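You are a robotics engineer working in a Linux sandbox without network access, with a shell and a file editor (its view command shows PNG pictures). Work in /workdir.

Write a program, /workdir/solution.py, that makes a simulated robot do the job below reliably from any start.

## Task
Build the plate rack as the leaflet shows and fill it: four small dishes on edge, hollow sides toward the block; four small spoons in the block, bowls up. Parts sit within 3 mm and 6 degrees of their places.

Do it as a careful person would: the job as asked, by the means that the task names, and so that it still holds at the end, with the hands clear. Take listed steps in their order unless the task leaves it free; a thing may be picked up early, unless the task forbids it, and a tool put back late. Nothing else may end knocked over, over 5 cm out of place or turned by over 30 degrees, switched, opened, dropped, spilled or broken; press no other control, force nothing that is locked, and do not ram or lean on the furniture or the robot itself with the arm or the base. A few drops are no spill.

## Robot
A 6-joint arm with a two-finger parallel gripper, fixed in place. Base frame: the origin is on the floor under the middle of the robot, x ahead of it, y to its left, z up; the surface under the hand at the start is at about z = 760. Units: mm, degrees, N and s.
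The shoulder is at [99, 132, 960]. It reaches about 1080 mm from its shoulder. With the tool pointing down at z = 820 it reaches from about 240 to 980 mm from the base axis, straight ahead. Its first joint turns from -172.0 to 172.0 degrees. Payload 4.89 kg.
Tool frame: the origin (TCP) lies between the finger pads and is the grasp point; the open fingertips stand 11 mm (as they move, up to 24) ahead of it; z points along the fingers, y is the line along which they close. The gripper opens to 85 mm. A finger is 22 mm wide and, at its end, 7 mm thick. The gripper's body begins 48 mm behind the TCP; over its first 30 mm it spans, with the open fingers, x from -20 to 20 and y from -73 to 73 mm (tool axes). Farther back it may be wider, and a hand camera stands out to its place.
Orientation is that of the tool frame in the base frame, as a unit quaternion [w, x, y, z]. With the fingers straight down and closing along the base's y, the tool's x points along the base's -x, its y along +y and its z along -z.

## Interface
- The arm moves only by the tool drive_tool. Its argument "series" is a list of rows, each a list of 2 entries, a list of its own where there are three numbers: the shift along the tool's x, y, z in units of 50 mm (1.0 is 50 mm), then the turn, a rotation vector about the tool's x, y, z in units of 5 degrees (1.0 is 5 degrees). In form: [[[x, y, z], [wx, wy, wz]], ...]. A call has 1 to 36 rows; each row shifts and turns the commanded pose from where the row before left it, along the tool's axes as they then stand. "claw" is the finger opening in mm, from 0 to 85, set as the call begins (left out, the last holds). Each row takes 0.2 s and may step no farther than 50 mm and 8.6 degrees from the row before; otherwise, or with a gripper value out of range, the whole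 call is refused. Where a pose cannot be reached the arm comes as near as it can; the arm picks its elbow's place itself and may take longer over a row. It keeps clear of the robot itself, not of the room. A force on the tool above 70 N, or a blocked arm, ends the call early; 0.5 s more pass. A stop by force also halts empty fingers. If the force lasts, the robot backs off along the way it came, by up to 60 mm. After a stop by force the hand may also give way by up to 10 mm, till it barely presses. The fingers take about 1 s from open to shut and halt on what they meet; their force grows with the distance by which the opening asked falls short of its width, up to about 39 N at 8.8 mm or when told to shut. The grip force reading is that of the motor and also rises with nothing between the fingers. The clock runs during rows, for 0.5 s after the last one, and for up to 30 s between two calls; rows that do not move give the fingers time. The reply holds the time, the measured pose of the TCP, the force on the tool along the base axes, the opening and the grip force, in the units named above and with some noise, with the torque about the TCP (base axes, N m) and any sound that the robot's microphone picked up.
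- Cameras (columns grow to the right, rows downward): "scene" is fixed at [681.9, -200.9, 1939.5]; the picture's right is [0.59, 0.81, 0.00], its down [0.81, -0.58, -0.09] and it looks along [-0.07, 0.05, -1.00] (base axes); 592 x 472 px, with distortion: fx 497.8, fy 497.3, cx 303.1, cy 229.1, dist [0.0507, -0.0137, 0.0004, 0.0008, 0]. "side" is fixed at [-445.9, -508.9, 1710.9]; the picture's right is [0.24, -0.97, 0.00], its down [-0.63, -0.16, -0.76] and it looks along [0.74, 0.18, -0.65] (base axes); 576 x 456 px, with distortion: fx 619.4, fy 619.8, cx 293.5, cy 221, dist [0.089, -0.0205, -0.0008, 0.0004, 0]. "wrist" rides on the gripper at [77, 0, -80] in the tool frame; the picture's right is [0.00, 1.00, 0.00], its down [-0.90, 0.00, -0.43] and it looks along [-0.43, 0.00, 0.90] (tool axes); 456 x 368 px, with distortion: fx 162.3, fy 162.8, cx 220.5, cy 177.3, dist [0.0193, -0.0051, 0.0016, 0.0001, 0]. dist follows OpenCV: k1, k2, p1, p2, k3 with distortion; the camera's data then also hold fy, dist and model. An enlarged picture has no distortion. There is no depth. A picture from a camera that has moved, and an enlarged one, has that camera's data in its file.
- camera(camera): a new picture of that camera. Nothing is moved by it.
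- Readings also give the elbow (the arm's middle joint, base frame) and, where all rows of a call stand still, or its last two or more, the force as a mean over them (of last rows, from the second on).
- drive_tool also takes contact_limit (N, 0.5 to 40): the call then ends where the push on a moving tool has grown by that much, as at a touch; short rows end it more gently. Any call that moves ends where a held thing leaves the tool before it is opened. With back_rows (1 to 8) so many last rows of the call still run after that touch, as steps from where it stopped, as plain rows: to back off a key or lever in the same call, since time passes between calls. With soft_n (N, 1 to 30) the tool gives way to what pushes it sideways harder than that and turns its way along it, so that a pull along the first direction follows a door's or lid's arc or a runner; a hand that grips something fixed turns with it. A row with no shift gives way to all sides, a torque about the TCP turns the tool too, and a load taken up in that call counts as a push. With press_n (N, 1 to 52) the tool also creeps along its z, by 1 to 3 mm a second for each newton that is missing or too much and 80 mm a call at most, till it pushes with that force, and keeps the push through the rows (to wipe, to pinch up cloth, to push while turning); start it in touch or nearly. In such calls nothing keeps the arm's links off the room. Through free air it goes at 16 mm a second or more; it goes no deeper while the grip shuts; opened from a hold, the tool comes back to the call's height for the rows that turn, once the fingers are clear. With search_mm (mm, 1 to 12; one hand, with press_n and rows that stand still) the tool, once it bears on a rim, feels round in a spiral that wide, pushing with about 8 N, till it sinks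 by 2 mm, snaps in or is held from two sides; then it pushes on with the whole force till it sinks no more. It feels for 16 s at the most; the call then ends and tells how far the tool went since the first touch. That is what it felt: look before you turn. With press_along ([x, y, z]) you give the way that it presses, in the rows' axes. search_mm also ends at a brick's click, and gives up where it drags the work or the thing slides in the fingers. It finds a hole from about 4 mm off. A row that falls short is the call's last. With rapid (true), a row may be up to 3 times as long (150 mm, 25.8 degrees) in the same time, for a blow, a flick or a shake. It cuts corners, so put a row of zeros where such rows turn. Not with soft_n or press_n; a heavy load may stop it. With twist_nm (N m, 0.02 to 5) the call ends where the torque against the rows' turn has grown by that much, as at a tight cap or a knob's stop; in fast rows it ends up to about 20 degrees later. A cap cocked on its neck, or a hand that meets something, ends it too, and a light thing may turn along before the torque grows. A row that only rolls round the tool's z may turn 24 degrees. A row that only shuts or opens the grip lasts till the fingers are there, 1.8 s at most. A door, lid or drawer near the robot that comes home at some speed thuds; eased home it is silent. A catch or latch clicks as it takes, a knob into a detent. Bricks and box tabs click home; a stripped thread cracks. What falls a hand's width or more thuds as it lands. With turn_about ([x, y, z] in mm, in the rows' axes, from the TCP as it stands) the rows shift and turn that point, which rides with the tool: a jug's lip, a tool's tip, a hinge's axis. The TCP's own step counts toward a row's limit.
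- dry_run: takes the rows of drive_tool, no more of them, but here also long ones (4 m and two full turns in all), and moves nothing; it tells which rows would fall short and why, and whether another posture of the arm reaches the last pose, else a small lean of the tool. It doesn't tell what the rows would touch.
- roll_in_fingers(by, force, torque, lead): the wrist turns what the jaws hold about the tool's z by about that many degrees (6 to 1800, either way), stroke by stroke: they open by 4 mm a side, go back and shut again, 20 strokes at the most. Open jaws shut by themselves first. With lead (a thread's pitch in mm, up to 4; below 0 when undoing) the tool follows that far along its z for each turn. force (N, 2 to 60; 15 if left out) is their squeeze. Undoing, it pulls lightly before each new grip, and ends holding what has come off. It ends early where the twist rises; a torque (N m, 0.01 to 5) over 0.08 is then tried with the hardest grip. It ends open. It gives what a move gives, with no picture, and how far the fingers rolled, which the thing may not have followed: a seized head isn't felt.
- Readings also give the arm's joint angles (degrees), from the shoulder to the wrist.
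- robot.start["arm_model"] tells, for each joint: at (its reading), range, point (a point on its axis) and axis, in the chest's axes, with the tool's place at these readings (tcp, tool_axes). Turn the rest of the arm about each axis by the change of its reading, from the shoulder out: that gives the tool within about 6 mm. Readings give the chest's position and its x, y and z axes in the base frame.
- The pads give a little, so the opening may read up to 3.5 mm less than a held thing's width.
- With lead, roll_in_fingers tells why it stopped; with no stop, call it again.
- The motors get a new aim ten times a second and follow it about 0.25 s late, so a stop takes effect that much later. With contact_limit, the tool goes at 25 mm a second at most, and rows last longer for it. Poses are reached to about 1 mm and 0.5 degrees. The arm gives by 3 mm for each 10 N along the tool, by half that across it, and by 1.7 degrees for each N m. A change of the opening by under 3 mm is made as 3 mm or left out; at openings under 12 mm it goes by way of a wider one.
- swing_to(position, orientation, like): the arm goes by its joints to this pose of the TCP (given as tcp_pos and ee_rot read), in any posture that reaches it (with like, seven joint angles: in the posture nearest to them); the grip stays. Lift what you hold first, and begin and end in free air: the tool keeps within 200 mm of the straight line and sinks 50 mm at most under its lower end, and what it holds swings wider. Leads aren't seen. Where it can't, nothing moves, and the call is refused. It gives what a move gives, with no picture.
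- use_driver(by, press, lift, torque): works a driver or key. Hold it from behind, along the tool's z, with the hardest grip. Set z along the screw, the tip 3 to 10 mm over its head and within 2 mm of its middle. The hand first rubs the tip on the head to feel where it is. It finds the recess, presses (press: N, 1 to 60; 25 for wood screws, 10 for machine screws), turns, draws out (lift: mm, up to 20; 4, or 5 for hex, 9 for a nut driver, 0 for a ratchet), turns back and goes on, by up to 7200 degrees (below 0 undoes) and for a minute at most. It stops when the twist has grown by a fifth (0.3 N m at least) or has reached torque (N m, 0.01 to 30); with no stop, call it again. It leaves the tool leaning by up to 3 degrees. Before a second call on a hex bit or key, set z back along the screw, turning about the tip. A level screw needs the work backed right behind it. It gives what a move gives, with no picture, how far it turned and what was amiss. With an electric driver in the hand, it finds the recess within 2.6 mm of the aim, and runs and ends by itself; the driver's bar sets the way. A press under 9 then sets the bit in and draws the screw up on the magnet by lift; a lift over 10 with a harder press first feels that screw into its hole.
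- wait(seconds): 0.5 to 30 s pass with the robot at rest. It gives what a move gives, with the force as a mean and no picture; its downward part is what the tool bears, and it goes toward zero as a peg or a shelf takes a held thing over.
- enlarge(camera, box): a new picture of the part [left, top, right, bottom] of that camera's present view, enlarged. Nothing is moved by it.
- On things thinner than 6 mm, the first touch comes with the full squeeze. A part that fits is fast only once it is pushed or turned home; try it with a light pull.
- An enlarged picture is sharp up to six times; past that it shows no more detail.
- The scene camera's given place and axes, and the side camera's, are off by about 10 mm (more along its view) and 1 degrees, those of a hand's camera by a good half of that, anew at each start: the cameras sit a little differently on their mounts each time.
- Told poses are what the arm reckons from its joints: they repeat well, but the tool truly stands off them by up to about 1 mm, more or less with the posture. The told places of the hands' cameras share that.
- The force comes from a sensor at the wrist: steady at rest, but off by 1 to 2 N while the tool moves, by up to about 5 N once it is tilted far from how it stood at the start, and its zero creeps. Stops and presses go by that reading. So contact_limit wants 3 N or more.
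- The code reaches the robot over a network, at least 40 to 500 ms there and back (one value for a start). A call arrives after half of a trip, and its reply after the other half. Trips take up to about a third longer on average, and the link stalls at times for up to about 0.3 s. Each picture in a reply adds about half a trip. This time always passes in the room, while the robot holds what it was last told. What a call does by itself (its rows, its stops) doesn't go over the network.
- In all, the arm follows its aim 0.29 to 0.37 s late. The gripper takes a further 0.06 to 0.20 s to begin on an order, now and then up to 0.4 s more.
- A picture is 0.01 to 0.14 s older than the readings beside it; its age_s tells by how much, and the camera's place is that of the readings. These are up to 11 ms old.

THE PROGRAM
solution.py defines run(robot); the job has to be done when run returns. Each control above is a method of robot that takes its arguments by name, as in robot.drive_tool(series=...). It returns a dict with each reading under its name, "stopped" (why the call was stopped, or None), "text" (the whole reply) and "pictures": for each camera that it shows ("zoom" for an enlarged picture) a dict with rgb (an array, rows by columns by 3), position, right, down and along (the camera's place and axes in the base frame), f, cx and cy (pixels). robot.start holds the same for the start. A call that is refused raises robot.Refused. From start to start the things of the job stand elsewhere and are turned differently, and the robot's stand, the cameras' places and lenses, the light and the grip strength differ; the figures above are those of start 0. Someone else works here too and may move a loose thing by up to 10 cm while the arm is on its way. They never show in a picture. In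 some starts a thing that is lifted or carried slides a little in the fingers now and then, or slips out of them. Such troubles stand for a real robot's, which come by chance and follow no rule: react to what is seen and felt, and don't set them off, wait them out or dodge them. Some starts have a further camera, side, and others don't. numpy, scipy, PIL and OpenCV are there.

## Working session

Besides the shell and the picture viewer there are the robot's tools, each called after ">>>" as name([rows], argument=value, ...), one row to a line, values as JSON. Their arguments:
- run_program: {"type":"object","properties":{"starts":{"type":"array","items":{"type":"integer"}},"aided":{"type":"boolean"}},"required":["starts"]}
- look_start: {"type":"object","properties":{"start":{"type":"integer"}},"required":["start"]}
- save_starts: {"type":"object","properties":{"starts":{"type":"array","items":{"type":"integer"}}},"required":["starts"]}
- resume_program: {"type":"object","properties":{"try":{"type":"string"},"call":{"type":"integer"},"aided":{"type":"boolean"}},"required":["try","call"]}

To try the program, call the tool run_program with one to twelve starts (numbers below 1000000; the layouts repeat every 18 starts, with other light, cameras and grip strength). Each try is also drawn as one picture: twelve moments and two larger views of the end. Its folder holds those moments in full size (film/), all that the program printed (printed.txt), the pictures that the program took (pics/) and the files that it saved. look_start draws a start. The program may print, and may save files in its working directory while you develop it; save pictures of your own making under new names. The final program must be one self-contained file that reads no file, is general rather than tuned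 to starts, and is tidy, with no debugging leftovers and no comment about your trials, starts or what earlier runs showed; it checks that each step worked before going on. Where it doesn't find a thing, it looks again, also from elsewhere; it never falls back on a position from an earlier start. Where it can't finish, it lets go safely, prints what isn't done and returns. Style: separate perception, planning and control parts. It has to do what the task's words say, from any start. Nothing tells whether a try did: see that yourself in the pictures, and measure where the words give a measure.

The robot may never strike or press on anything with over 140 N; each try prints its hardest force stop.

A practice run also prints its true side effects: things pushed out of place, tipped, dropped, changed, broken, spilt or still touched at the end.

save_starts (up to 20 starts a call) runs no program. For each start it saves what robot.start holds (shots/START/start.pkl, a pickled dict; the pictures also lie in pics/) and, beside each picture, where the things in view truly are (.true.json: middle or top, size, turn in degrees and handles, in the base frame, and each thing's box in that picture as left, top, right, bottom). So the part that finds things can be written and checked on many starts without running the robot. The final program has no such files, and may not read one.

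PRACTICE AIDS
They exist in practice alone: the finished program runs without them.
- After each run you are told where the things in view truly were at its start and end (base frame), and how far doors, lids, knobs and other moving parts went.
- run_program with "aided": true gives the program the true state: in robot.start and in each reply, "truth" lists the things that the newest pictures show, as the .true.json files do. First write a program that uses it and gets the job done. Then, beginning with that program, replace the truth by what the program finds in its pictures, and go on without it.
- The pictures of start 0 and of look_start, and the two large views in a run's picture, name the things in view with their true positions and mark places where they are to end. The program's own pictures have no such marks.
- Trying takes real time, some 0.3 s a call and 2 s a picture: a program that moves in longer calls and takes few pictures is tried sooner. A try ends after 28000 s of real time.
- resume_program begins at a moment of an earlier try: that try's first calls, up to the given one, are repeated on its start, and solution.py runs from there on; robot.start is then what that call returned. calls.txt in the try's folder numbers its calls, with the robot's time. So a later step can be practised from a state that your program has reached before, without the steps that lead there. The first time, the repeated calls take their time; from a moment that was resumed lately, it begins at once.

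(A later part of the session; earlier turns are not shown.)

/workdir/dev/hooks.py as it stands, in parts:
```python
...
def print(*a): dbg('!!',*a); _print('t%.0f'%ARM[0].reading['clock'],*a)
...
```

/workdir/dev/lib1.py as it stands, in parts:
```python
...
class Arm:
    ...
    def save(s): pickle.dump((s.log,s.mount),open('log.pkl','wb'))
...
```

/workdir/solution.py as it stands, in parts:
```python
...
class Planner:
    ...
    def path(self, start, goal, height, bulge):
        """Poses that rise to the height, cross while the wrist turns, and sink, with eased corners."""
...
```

View /workdir/pics/b.png

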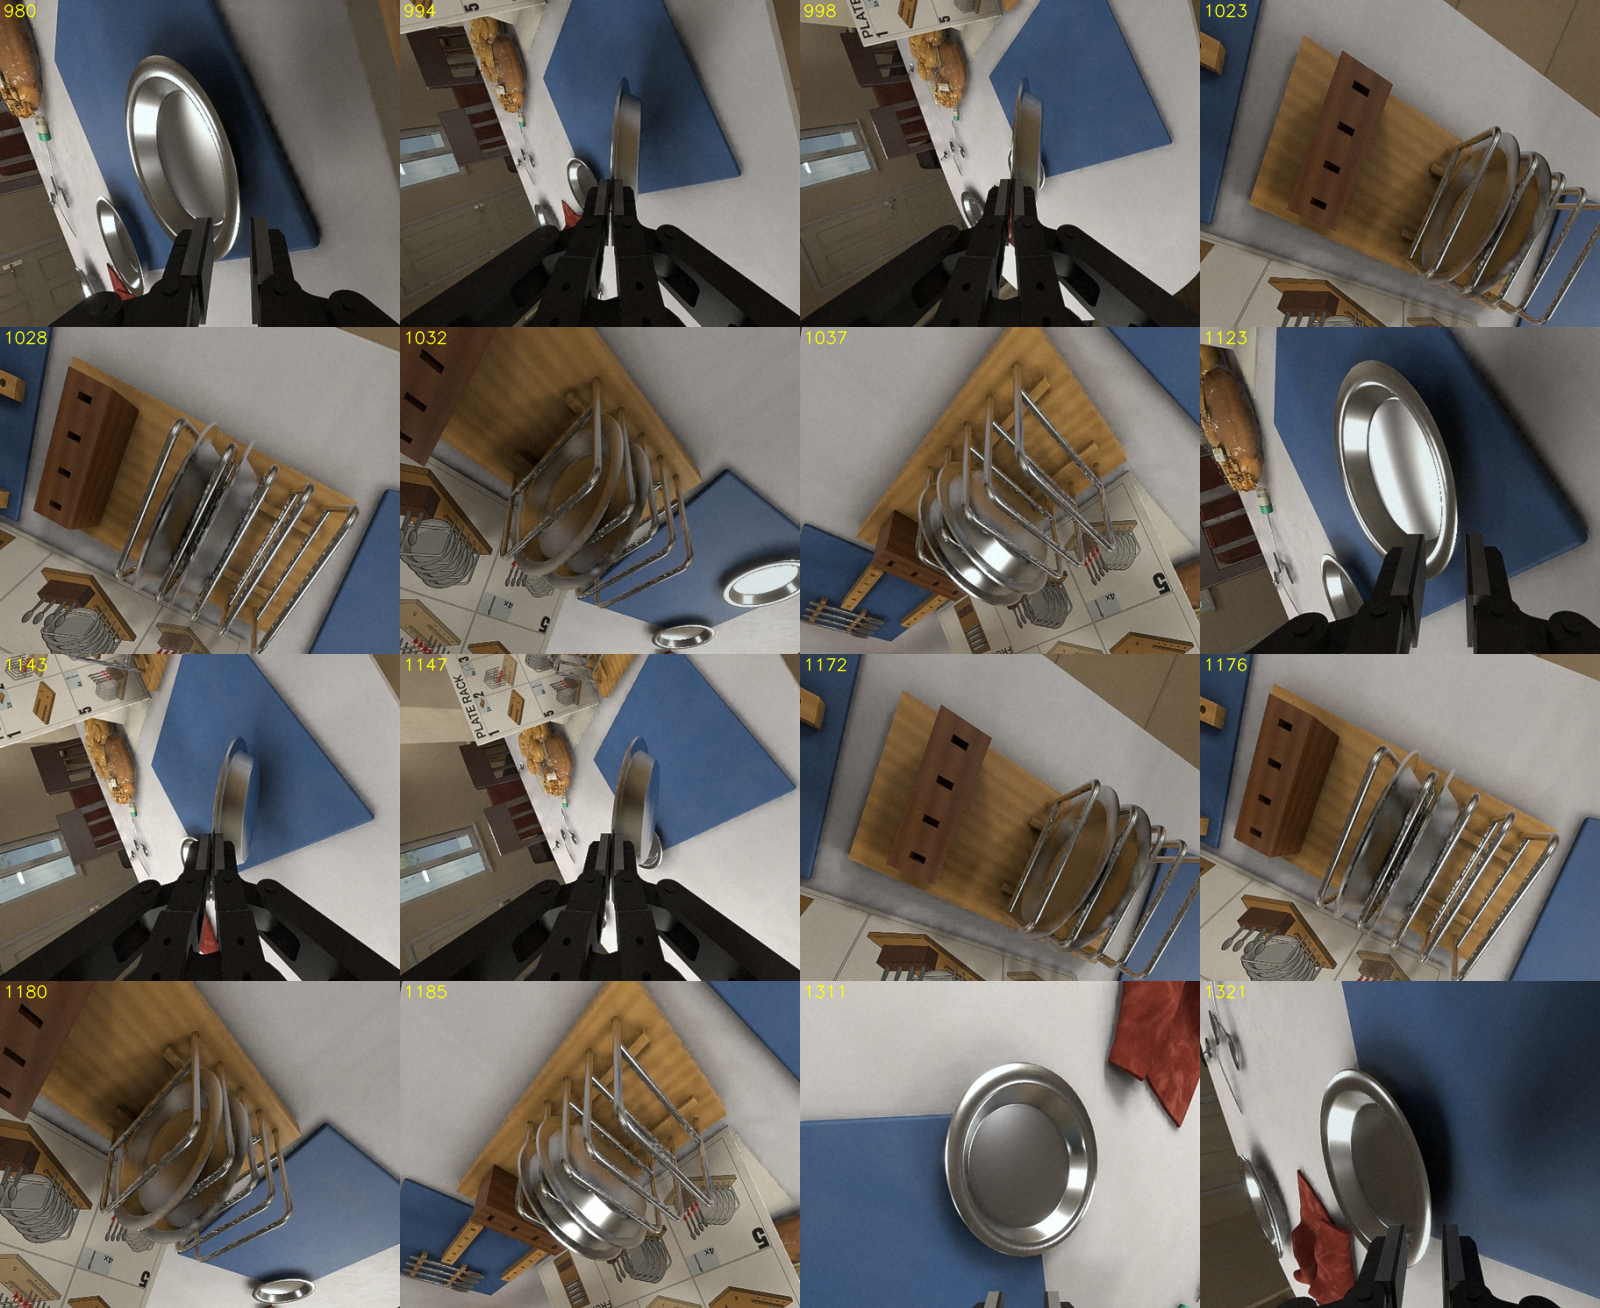

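>>> run_program(starts=[207,208,209])

```text
start 207: the program ran to its end; ended at 2206 s after 1328 calls; force stops 0; side effects: none; picture: runs/073_start207/film.png
truly, at the start (base frame, mm): plate rack base middle [686.0, -304.0, 776.0], turned -135.0 degrees; wire divider middle [535.0, -455.0, 833.0], turned -135.0 degrees; wire divider middle [512.0, -478.0, 833.0], turned -135.0 degrees; wire divider middle [490.0, -500.0, 833.0], turned -135.0 degrees; wire divider middle [467.0, -523.0, 833.0], turned -135.0 degrees; wire divider middle [445.0, -545.0, 833.0], turned -135.0 degrees; small steel dish middle [912.0, 56.0, 777.0], turned 50.0 degrees; small steel dish middle [806.0, -71.0, 777.0], turned 50.0 degrees; small steel dish middle [1120.0, -11.0, 776.0], turned 9.0 degrees; small steel dish middle [933.0, -178.0, 777.0], turned 50.0 degrees; spoon block middle [622.0, -162.0, 790.0], turned 96.0 degrees; small steel spoon middle [389.0, -535.0, 778.0], turned -135.0 degrees; small steel spoon middle [366.0, -557.0, 778.0], turned -135.0 degrees; small steel spoon middle [344.0, -580.0, 778.0], turned -135.0 degrees; small steel spoon middle [321.0, -603.0, 778.0], turned -135.0 degrees; small blue board middle [421.0, -513.0, 771.0], turned -135.0 degrees
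truly, at the end (base frame, mm): plate rack base middle [683.0, -302.0, 776.0], turned -136.0 degrees; wire divider middle [775.0, -213.0, 831.0], turned 44.0 degrees; wire divider middle [754.0, -234.0, 831.0], turned -136.0 degrees; wire divider middle [732.0, -255.0, 831.0], turned -136.0 degrees; wire divider middle [711.0, -276.0, 831.0], turned -136.0 degrees; wire divider middle [687.0, -299.0, 831.0], turned 44.0 degrees; small steel dish middle [744.0, -242.0, 849.0], turned -42.0 degrees; small steel dish middle [701.0, -285.0, 849.0], turned -45.0 degrees; small steel dish middle [766.0, -222.0, 849.0], turned -79.0 degrees; small steel dish middle [722.0, -262.0, 849.0], turned -44.0 degrees; spoon block middle [619.0, -365.0, 810.0], turned 44.0 degrees; small steel spoon middle [651.0, -398.0, 864.0], turned -136.0 degrees; small steel spoon middle [631.0, -378.0, 864.0], turned -136.0 degrees; small steel spoon middle [611.0, -356.0, 864.0], turned -136.0 degrees; small steel spoon middle [589.0, -334.0, 864.0], turned -136.0 degrees; plate rack leaflet middle [767.0, -484.0, 893.0], turned -135.0 degrees
Divider: the arm was stopped: stopped in row 10: the held thing left the tool; the commanded pose is now the measured one.
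Divider: the arm was stopped: stopped in row 23: the held thing left the tool; the commanded pose is now the measured one.
Divider: the base has moved.

start 208: the program ran to its end; ended at 1876 s after 1283 calls; force stops 0; side effects: none; picture: runs/073_start208/film.png
truly, at the start (base frame, mm): plate rack base middle [509.0, -269.0, 776.0], turned -135.0 degrees; wire divider middle [358.0, -420.0, 833.0], turned -135.0 degrees; wire divider middle [336.0, -442.0, 833.0], turned -135.0 degrees; wire divider middle [313.0, -465.0, 833.0], turned -135.0 degrees; wire divider middle [290.0, -487.0, 833.0], turned -135.0 degrees; wire divider middle [268.0, -510.0, 833.0], turned -135.0 degrees; small steel dish middle [794.0, 83.0, 777.0], turned 39.0 degrees; small steel dish middle [665.0, -22.0, 777.0], turned 39.0 degrees; small steel dish middle [924.0, -37.0, 777.0], turned -50.0 degrees; small steel dish middle [770.0, -150.0, 777.0], turned 39.0 degrees; spoon block middle [365.0, -206.0, 790.0], turned 169.0 degrees; small steel spoon middle [212.0, -499.0, 778.0], turned -135.0 degrees; small steel spoon middle [190.0, -522.0, 778.0], turned -135.0 degrees; small steel spoon middle [167.0, -545.0, 778.0], turned -135.0 degrees; small steel spoon middle [144.0, -567.0, 778.0], turned -135.0 degrees; small blue board middle [244.0, -477.0, 771.0], turned -135.0 degrees
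truly, at the end (base frame, mm): plate rack base middle [509.0, -269.0, 776.0], turned -135.0 degrees; wire divider middle [600.0, -178.0, 831.0], turned -135.0 degrees; wire divider middle [579.0, -200.0, 831.0], turned -135.0 degrees; wire divider middle [557.0, -221.0, 831.0], turned -135.0 degrees; wire divider middle [536.0, -242.0, 831.0], turned -135.0 degrees; wire divider middle [510.0, -267.0, 831.0], turned -135.0 degrees; small steel dish middle [591.0, -187.0, 849.0], turned 145.0 degrees; small steel dish middle [549.0, -230.0, 849.0], turned -43.0 degrees; small steel dish middle [571.0, -209.0, 849.0], turned -52.0 degrees; small steel dish middle [528.0, -252.0, 849.0], turned -42.0 degrees; spoon block middle [445.0, -332.0, 810.0], turned -135.0 degrees; small steel spoon middle [479.0, -366.0, 864.0], turned -135.0 degrees; small steel spoon middle [458.0, -345.0, 864.0], turned -135.0 degrees; small steel spoon middle [416.0, -303.0, 864.0], turned -135.0 degrees; small steel spoon middle [436.0, -323.0, 864.0], turned -135.0 degrees; plate rack leaflet middle [590.0, -449.0, 893.0], turned -135.0 degrees
Dish: the arm was stopped: stopped in row 13: the held thing left the tool; the commanded pose is now the measured one.
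Spoon: the arm was stopped: stopped in row 7: the held thing left the tool; the commanded pose is now the measured one.

start 209: the program ran to its end; ended at 2207 s after 1286 calls; force stops 0; side effects: none; picture: runs/073_start209/film.png
truly, at the start (base frame, mm): plate rack base middle [613.0, -225.0, 776.0], turned -136.0 degrees; wire divider middle [464.0, -384.0, 833.0], turned -135.0 degrees; wire divider middle [442.0, -407.0, 833.0], turned -135.0 degrees; wire divider middle [419.0, -430.0, 833.0], turned -135.0 degrees; wire divider middle [396.0, -452.0, 833.0], turned -135.0 degrees; wire divider middle [374.0, -475.0, 833.0], turned -135.0 degrees; small steel dish middle [876.0, 109.0, 777.0], turned 46.0 degrees; small steel dish middle [762.0, -11.0, 777.0], turned 46.0 degrees; small steel dish middle [1046.0, 17.0, 777.0], turned 62.0 degrees; small steel dish middle [923.0, -149.0, 777.0], turned 174.0 degrees; spoon block middle [404.0, -267.0, 797.0], turned 132.0 degrees; small steel spoon middle [318.0, -464.0, 778.0], turned -135.0 degrees; small steel spoon middle [296.0, -487.0, 778.0], turned -135.0 degrees; small steel spoon middle [273.0, -509.0, 778.0], turned -135.0 degrees; small steel spoon middle [250.0, -532.0, 778.0], turned -135.0 degrees; plate rack leaflet middle [696.0, -414.0, 893.0], turned -135.0 degrees
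truly, at the end (base frame, mm): plate rack base middle [613.0, -226.0, 776.0], turned -136.0 degrees; wire divider middle [706.0, -138.0, 831.0], turned -136.0 degrees; wire divider middle [684.0, -158.0, 831.0], turned -136.0 degrees; wire divider middle [662.0, -179.0, 831.0], turned -136.0 degrees; wire divider middle [640.0, -200.0, 831.0], turned -136.0 degrees; wire divider middle [616.0, -222.0, 831.0], turned -137.0 degrees; small steel dish middle [675.0, -166.0, 849.0], turned 137.0 degrees; small steel dish middle [632.0, -208.0, 849.0], turned -43.0 degrees; small steel dish middle [698.0, -147.0, 849.0], turned -46.0 degrees; small steel dish middle [655.0, -189.0, 849.0], turned 133.0 degrees; spoon block middle [548.0, -288.0, 810.0], turned -136.0 degrees; small steel spoon middle [580.0, -322.0, 864.0], turned -136.0 degrees; small steel spoon middle [560.0, -301.0, 864.0], turned -136.0 degrees; small steel spoon middle [539.0, -279.0, 864.0], turned -136.0 degrees; small steel spoon middle [518.0, -256.0, 864.0], turned -136.0 degrees; plate rack leaflet middle [696.0, -414.0, 893.0], turned -135.0 degrees
Dish: the arm was stopped: stopped in row 6: the held thing left the tool; the commanded pose is now the measured one.
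Spoon: it does not come up.
```

```bash
cd /workdir; cmp solution.py /tmp/final_v58.py && cmp solution.py runs/073_start207/solution.py && echo same; python - <<'EOF'
from PIL import Image
import glob,os,json
runs=['072_start%d'%s for s in (195,196,197,198,200,201,203,204,205,206)]+['073_start%d'%s for s in (207,208,209)]
W=Image.new('RGB',(5*360,3*295))
for k,r in enumerate(runs):
    f=sorted(glob.glob(f'runs/{r}/pics/*_zoom.png'),key=lambda f:int(os.path.basename(f).split('_')[0]))[-1]
    W.paste(Image.open(f).convert('RGB').resize((360,295)),(k%5*360,k//5*295))
W.save('pics/a.png')
EOF
cat /tmp/ends.py | head -30
```

```text
same
import numpy as np
# start: base, 5 dividers, 4 dishes, block, 4 spoons (true end middles, x y)
D={
159:"629 -259 721 -171 700 -192 678 -213 656 -233 632 -256 690 -198 648 -241 712 -177 670 -221 564 -322 595 -356 573 -332 552 -310 535 -291",
160:"624 -334 713 -242 692 -263 671 -285 650 -307 627 -330 705 -251 643 -316 683 -272 663 -293 561 -398 594 -432 574 -411 552 -388 530 -369",
161:"539 -295 627 -202 606 -224 586 -246 565 -268 543 -291 596 -231 556 -275 618 -210 578 -254 477 -361 512 -393 489 -373 468 -352 447 -332",
162:"606 -216 691 -120 671 -142 651 -165 632 -188 610 -212 662 -150 624 -196 685 -130 644 -173 547 -283 583 -316 559 -295 537 -275 515 -256",
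163:"534 -216 630 -131 607 -151 585 -171 562 -191 538 -213 599 -161 554 -199 622 -140 577 -181 466 -276 498 -312 477 -289 458 -266 438 -244",
164:"525 -202 631 -129 606 -147 581 -164 557 -181 529 -199 596 -153 547 -187 621 -136 571 -169 451 -254 479 -294 460 -267 444 -245 427 -220",
165:"544 -233 635 -143 614 -164 593 -185 571 -206 548 -230 606 -172 563 -215 626 -150 583 -194 481 -296 513 -328 493 -309 473 -288 451 -267",
166:"653 -338 746 -250 724 -271 702 -292 681 -312 657 -335 715 -278 670 -318 737 -257 693 -298 589 -401 619 -432 600 -414 580 -391 557 -367",
167:"652 -336 749 -253 726 -273 703 -292 681 -312 656 -333 716 -278 673 -321 739 -258 693 -298 583 -394 615 -431 594 -407 574 -382 555 -361",
168:"509 -268 600 -179 578 -200 557 -221 535 -242 510 -267 570 -208 527 -250 590 -185 549 -229 445 -332 478 -366 455 -342 436 -324 413 -299",
169:"580 -269 671 -179 650 -200 628 -222 607 -243 584 -266 643 -210 622 -231 663 -188 598 -250 516 -333 549 -366 529 -344 507 -324 486 -303",
170:"615 -163 706 -72 685 -94 663 -115 642 -136 619 -159 676 -102 634 -144 697 -80 654 -122 552 -226 585 -260 565 -240 544 -218 520 -193",
}
P={k:np.array(v.split(),float).reshape(-1,2) for k,v in D.items()}
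if __name__=='__main__':
    np.set_printoptions(precision=1,suppress=True,linewidth=200)
    A=[]
    for k,p in P.items():
        x=p[10]-p[1]; x/=np.linalg.norm(x); y=np.array([-x[1],x[0]])
        l=np.c_[(p-p[0])@x,(p-p[0])@y]
        dv=l[1:6]-np.c_[[-125,-95,-65,-35,-5],np.zeros(5)]
        ds=l[6:10][np.argsort(l[6:10,0])]-np.c_[np.array([-125,-95,-65,-35])+13.7,np.zeros(4)]
        bl=l[10]-[90,0]
        sp=l[11:][np.argsort(l[11:,1])]-np.c_[np.full(4,90),[-45,-15,15,45]]
        A.append((dv,ds,bl,sp))
        print(k,'div x',dv[:,0],'dish x',ds[:,0],'y',ds[:,1],'block',bl,'spoon',np.hypot(*sp.T))
    for i,n in enumerate(('div','dish','block','spoon')):
```

View /workdir/pics/a.png

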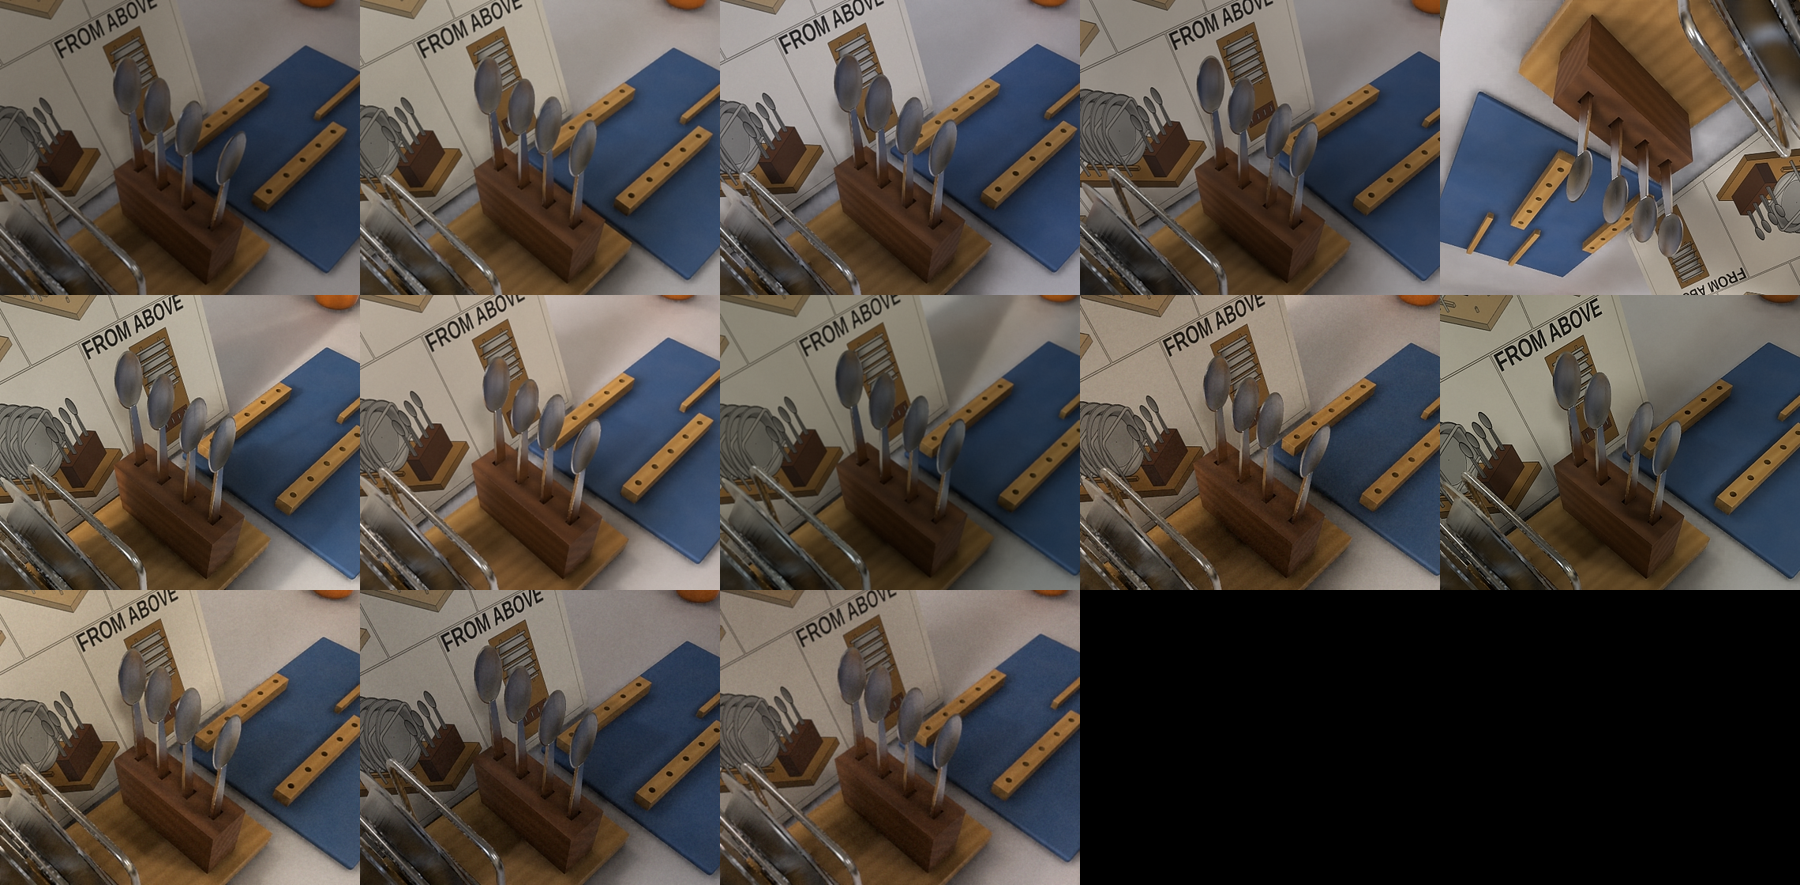

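```bash
cd /workdir; python - <<'EOF'
import numpy as np,glob,os,json
from PIL import Image
D={195:"629 -259 722 -171 700 -191 678 -212 656 -232 630 -257 689 -198 647 -241 711 -178 670 -221 564 -321 597 -356 577 -334 556 -312 533 -287",
196:"625 -333 715 -241 694 -263 673 -284 652 -306 629 -329 707 -250 644 -316 685 -271 664 -293 562 -397 597 -430 574 -408 554 -389 533 -368",
197:"529 -292 620 -202 599 -223 578 -244 556 -265 532 -288 590 -230 547 -272 610 -209 567 -251 465 -355 499 -389 457 -346 478 -368 436 -325",
198:"606 -216 691 -120 671 -143 652 -165 632 -187 608 -214 661 -151 623 -197 683 -130 643 -175 547 -283 582 -315 559 -294 535 -273 516 -255",
200:"523 -201 627 -127 603 -144 578 -162 554 -179 527 -197 593 -151 543 -186 617 -134 568 -168 449 -253 477 -293 459 -268 442 -243 424 -218",
201:"544 -233 635 -143 614 -164 593 -185 571 -206 546 -232 605 -173 561 -214 626 -151 583 -193 481 -296 514 -332 493 -309 471 -286 452 -267",
203:"644 -330 738 -243 716 -264 694 -284 672 -304 648 -326 705 -270 664 -314 728 -250 683 -291 578 -391 607 -424 587 -400 569 -382 548 -359",
204:"509 -268 600 -179 579 -200 557 -221 536 -242 510 -267 571 -211 527 -250 590 -185 547 -228 445 -332 479 -366 413 -300 435 -321 457 -344",
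205:"581 -268 672 -178 651 -199 629 -221 608 -242 585 -265 623 -231 598 -248 643 -208 663 -185 518 -332 548 -363 528 -341 509 -323 485 -299",
206:"615 -163 706 -72 685 -94 663 -115 642 -136 619 -159 676 -102 633 -145 696 -81 654 -123 551 -226 586 -260 564 -239 540 -215 521 -196",
207:"683 -302 775 -213 754 -234 732 -255 711 -276 687 -299 744 -242 701 -285 766 -222 722 -262 619 -365 651 -398 631 -378 611 -356 589 -334",
208:"509 -269 600 -178 579 -200 557 -221 536 -242 510 -267 591 -187 549 -230 571 -209 528 -252 445 -332 479 -366 458 -345 416 -303 436 -323",
209:"613 -226 706 -138 684 -158 662 -179 640 -200 616 -222 675 -166 632 -208 698 -147 655 -189 548 -288 580 -322 560 -301 539 -279 518 -256"}
A=[]
for k,v in D.items():
    p=np.array(v.split(),float).reshape(-1,2); x=p[10]-p[1]; x/=np.linalg.norm(x); y=np.array([-x[1],x[0]]); l=np.c_[(p-p[0])@x,(p-p[0])@y]
    A.append([np.hypot(*a.T) for a in (l[1:6]-np.c_[[-125,-95,-65,-35,-5],np.zeros(5)], l[6:10][np.argsort(l[6:10,0])]-np.c_[np.array([-125,-95,-65,-35])+13.7,np.zeros(4)], l[10:11]-[90,0], l[11:][np.argsort(l[11:,1])]-np.c_[np.full(4,90),[-45,-15,15,45]])])
for i,n in enumerate(('divider','dish','block','spoon')):
    a=np.concatenate([r[i] for r in A]); print(n,'min %.1f median %.1f p90 %.1f max %.1f'%(a.min(),np.median(a),np.percentile(a,90),a.max()))
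runs=['072_start%d'%s for s in (195,196,197,198,200,201,203,204,205,206)]+['073_start%d'%s for s in (207,208,209)]
W=Image.new('RGB',(5*360,3*295))
for k,r in enumerate(runs):
    f=sorted(glob.glob(f'runs/{r}/pics/*_zoom.png'),key=lambda f:int(os.path.basename(f).split('_')[0]))[-2]
    W.paste(Image.open(f).convert('RGB').resize((360,295)),(k%5*360,k//5*295))
W.save('pics/a.png')
EOF
```

```text
divider min 0.6 median 3.0 p90 3.6 max 4.0
dish min 3.5 median 4.6 p90 5.3 max 5.8
block min 0.1 median 0.5 p90 0.8 max 1.0
spoon min 0.5 median 2.6 p90 3.6 max 4.3
```

View /workdir/pics/a.png

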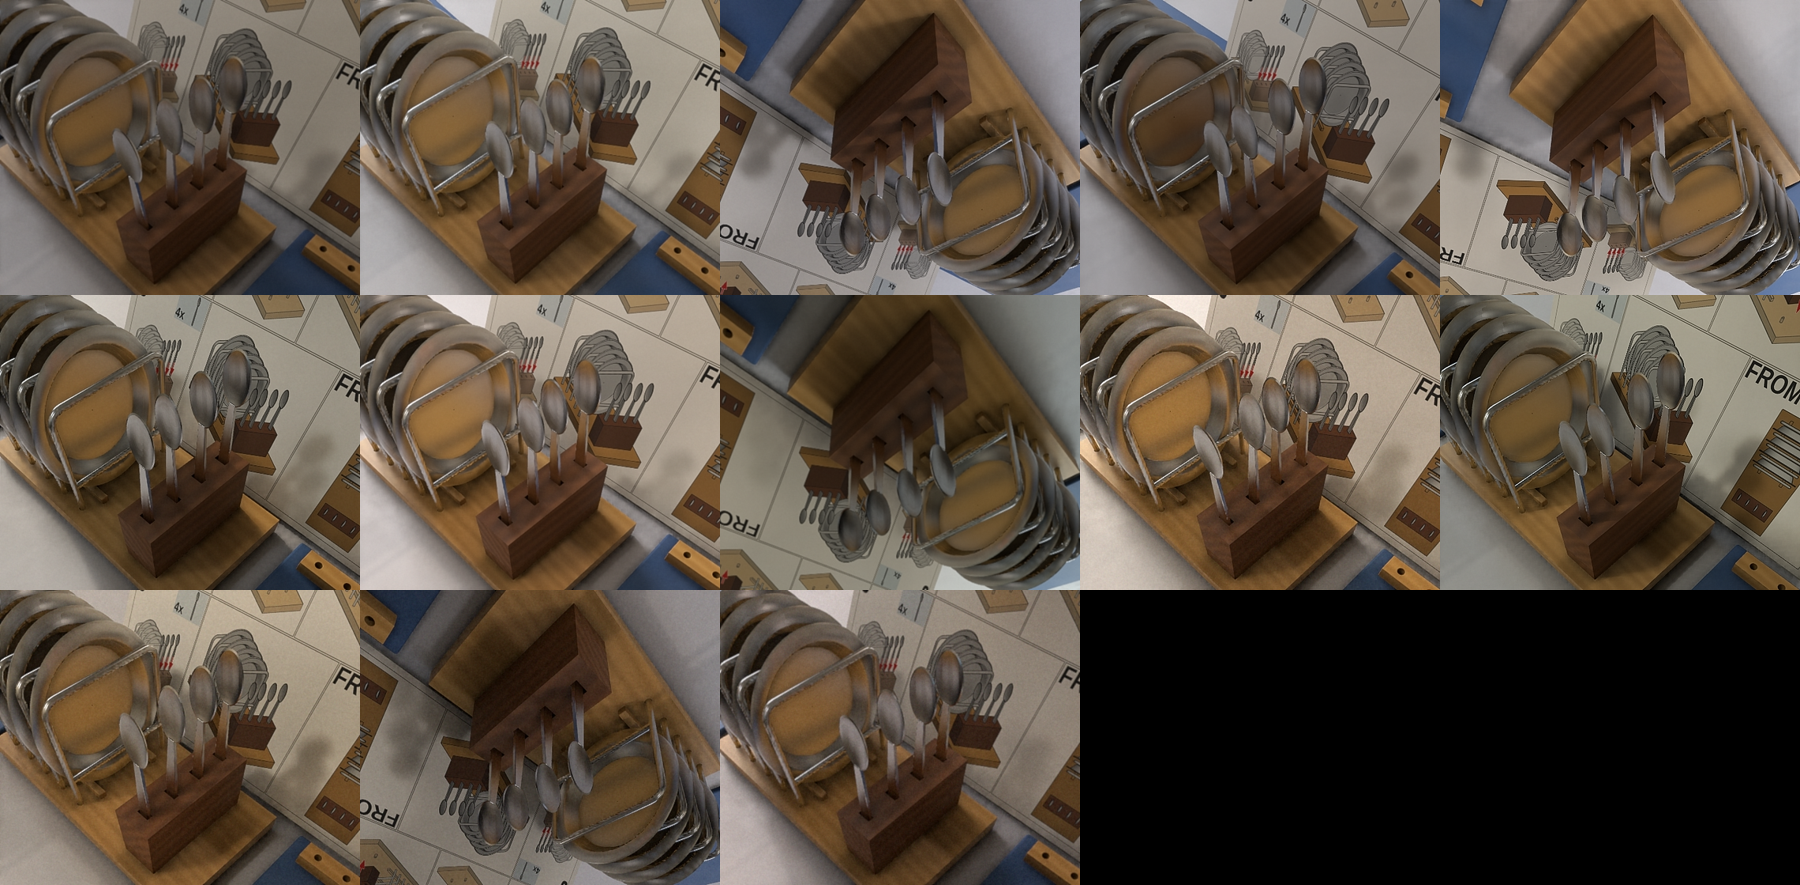

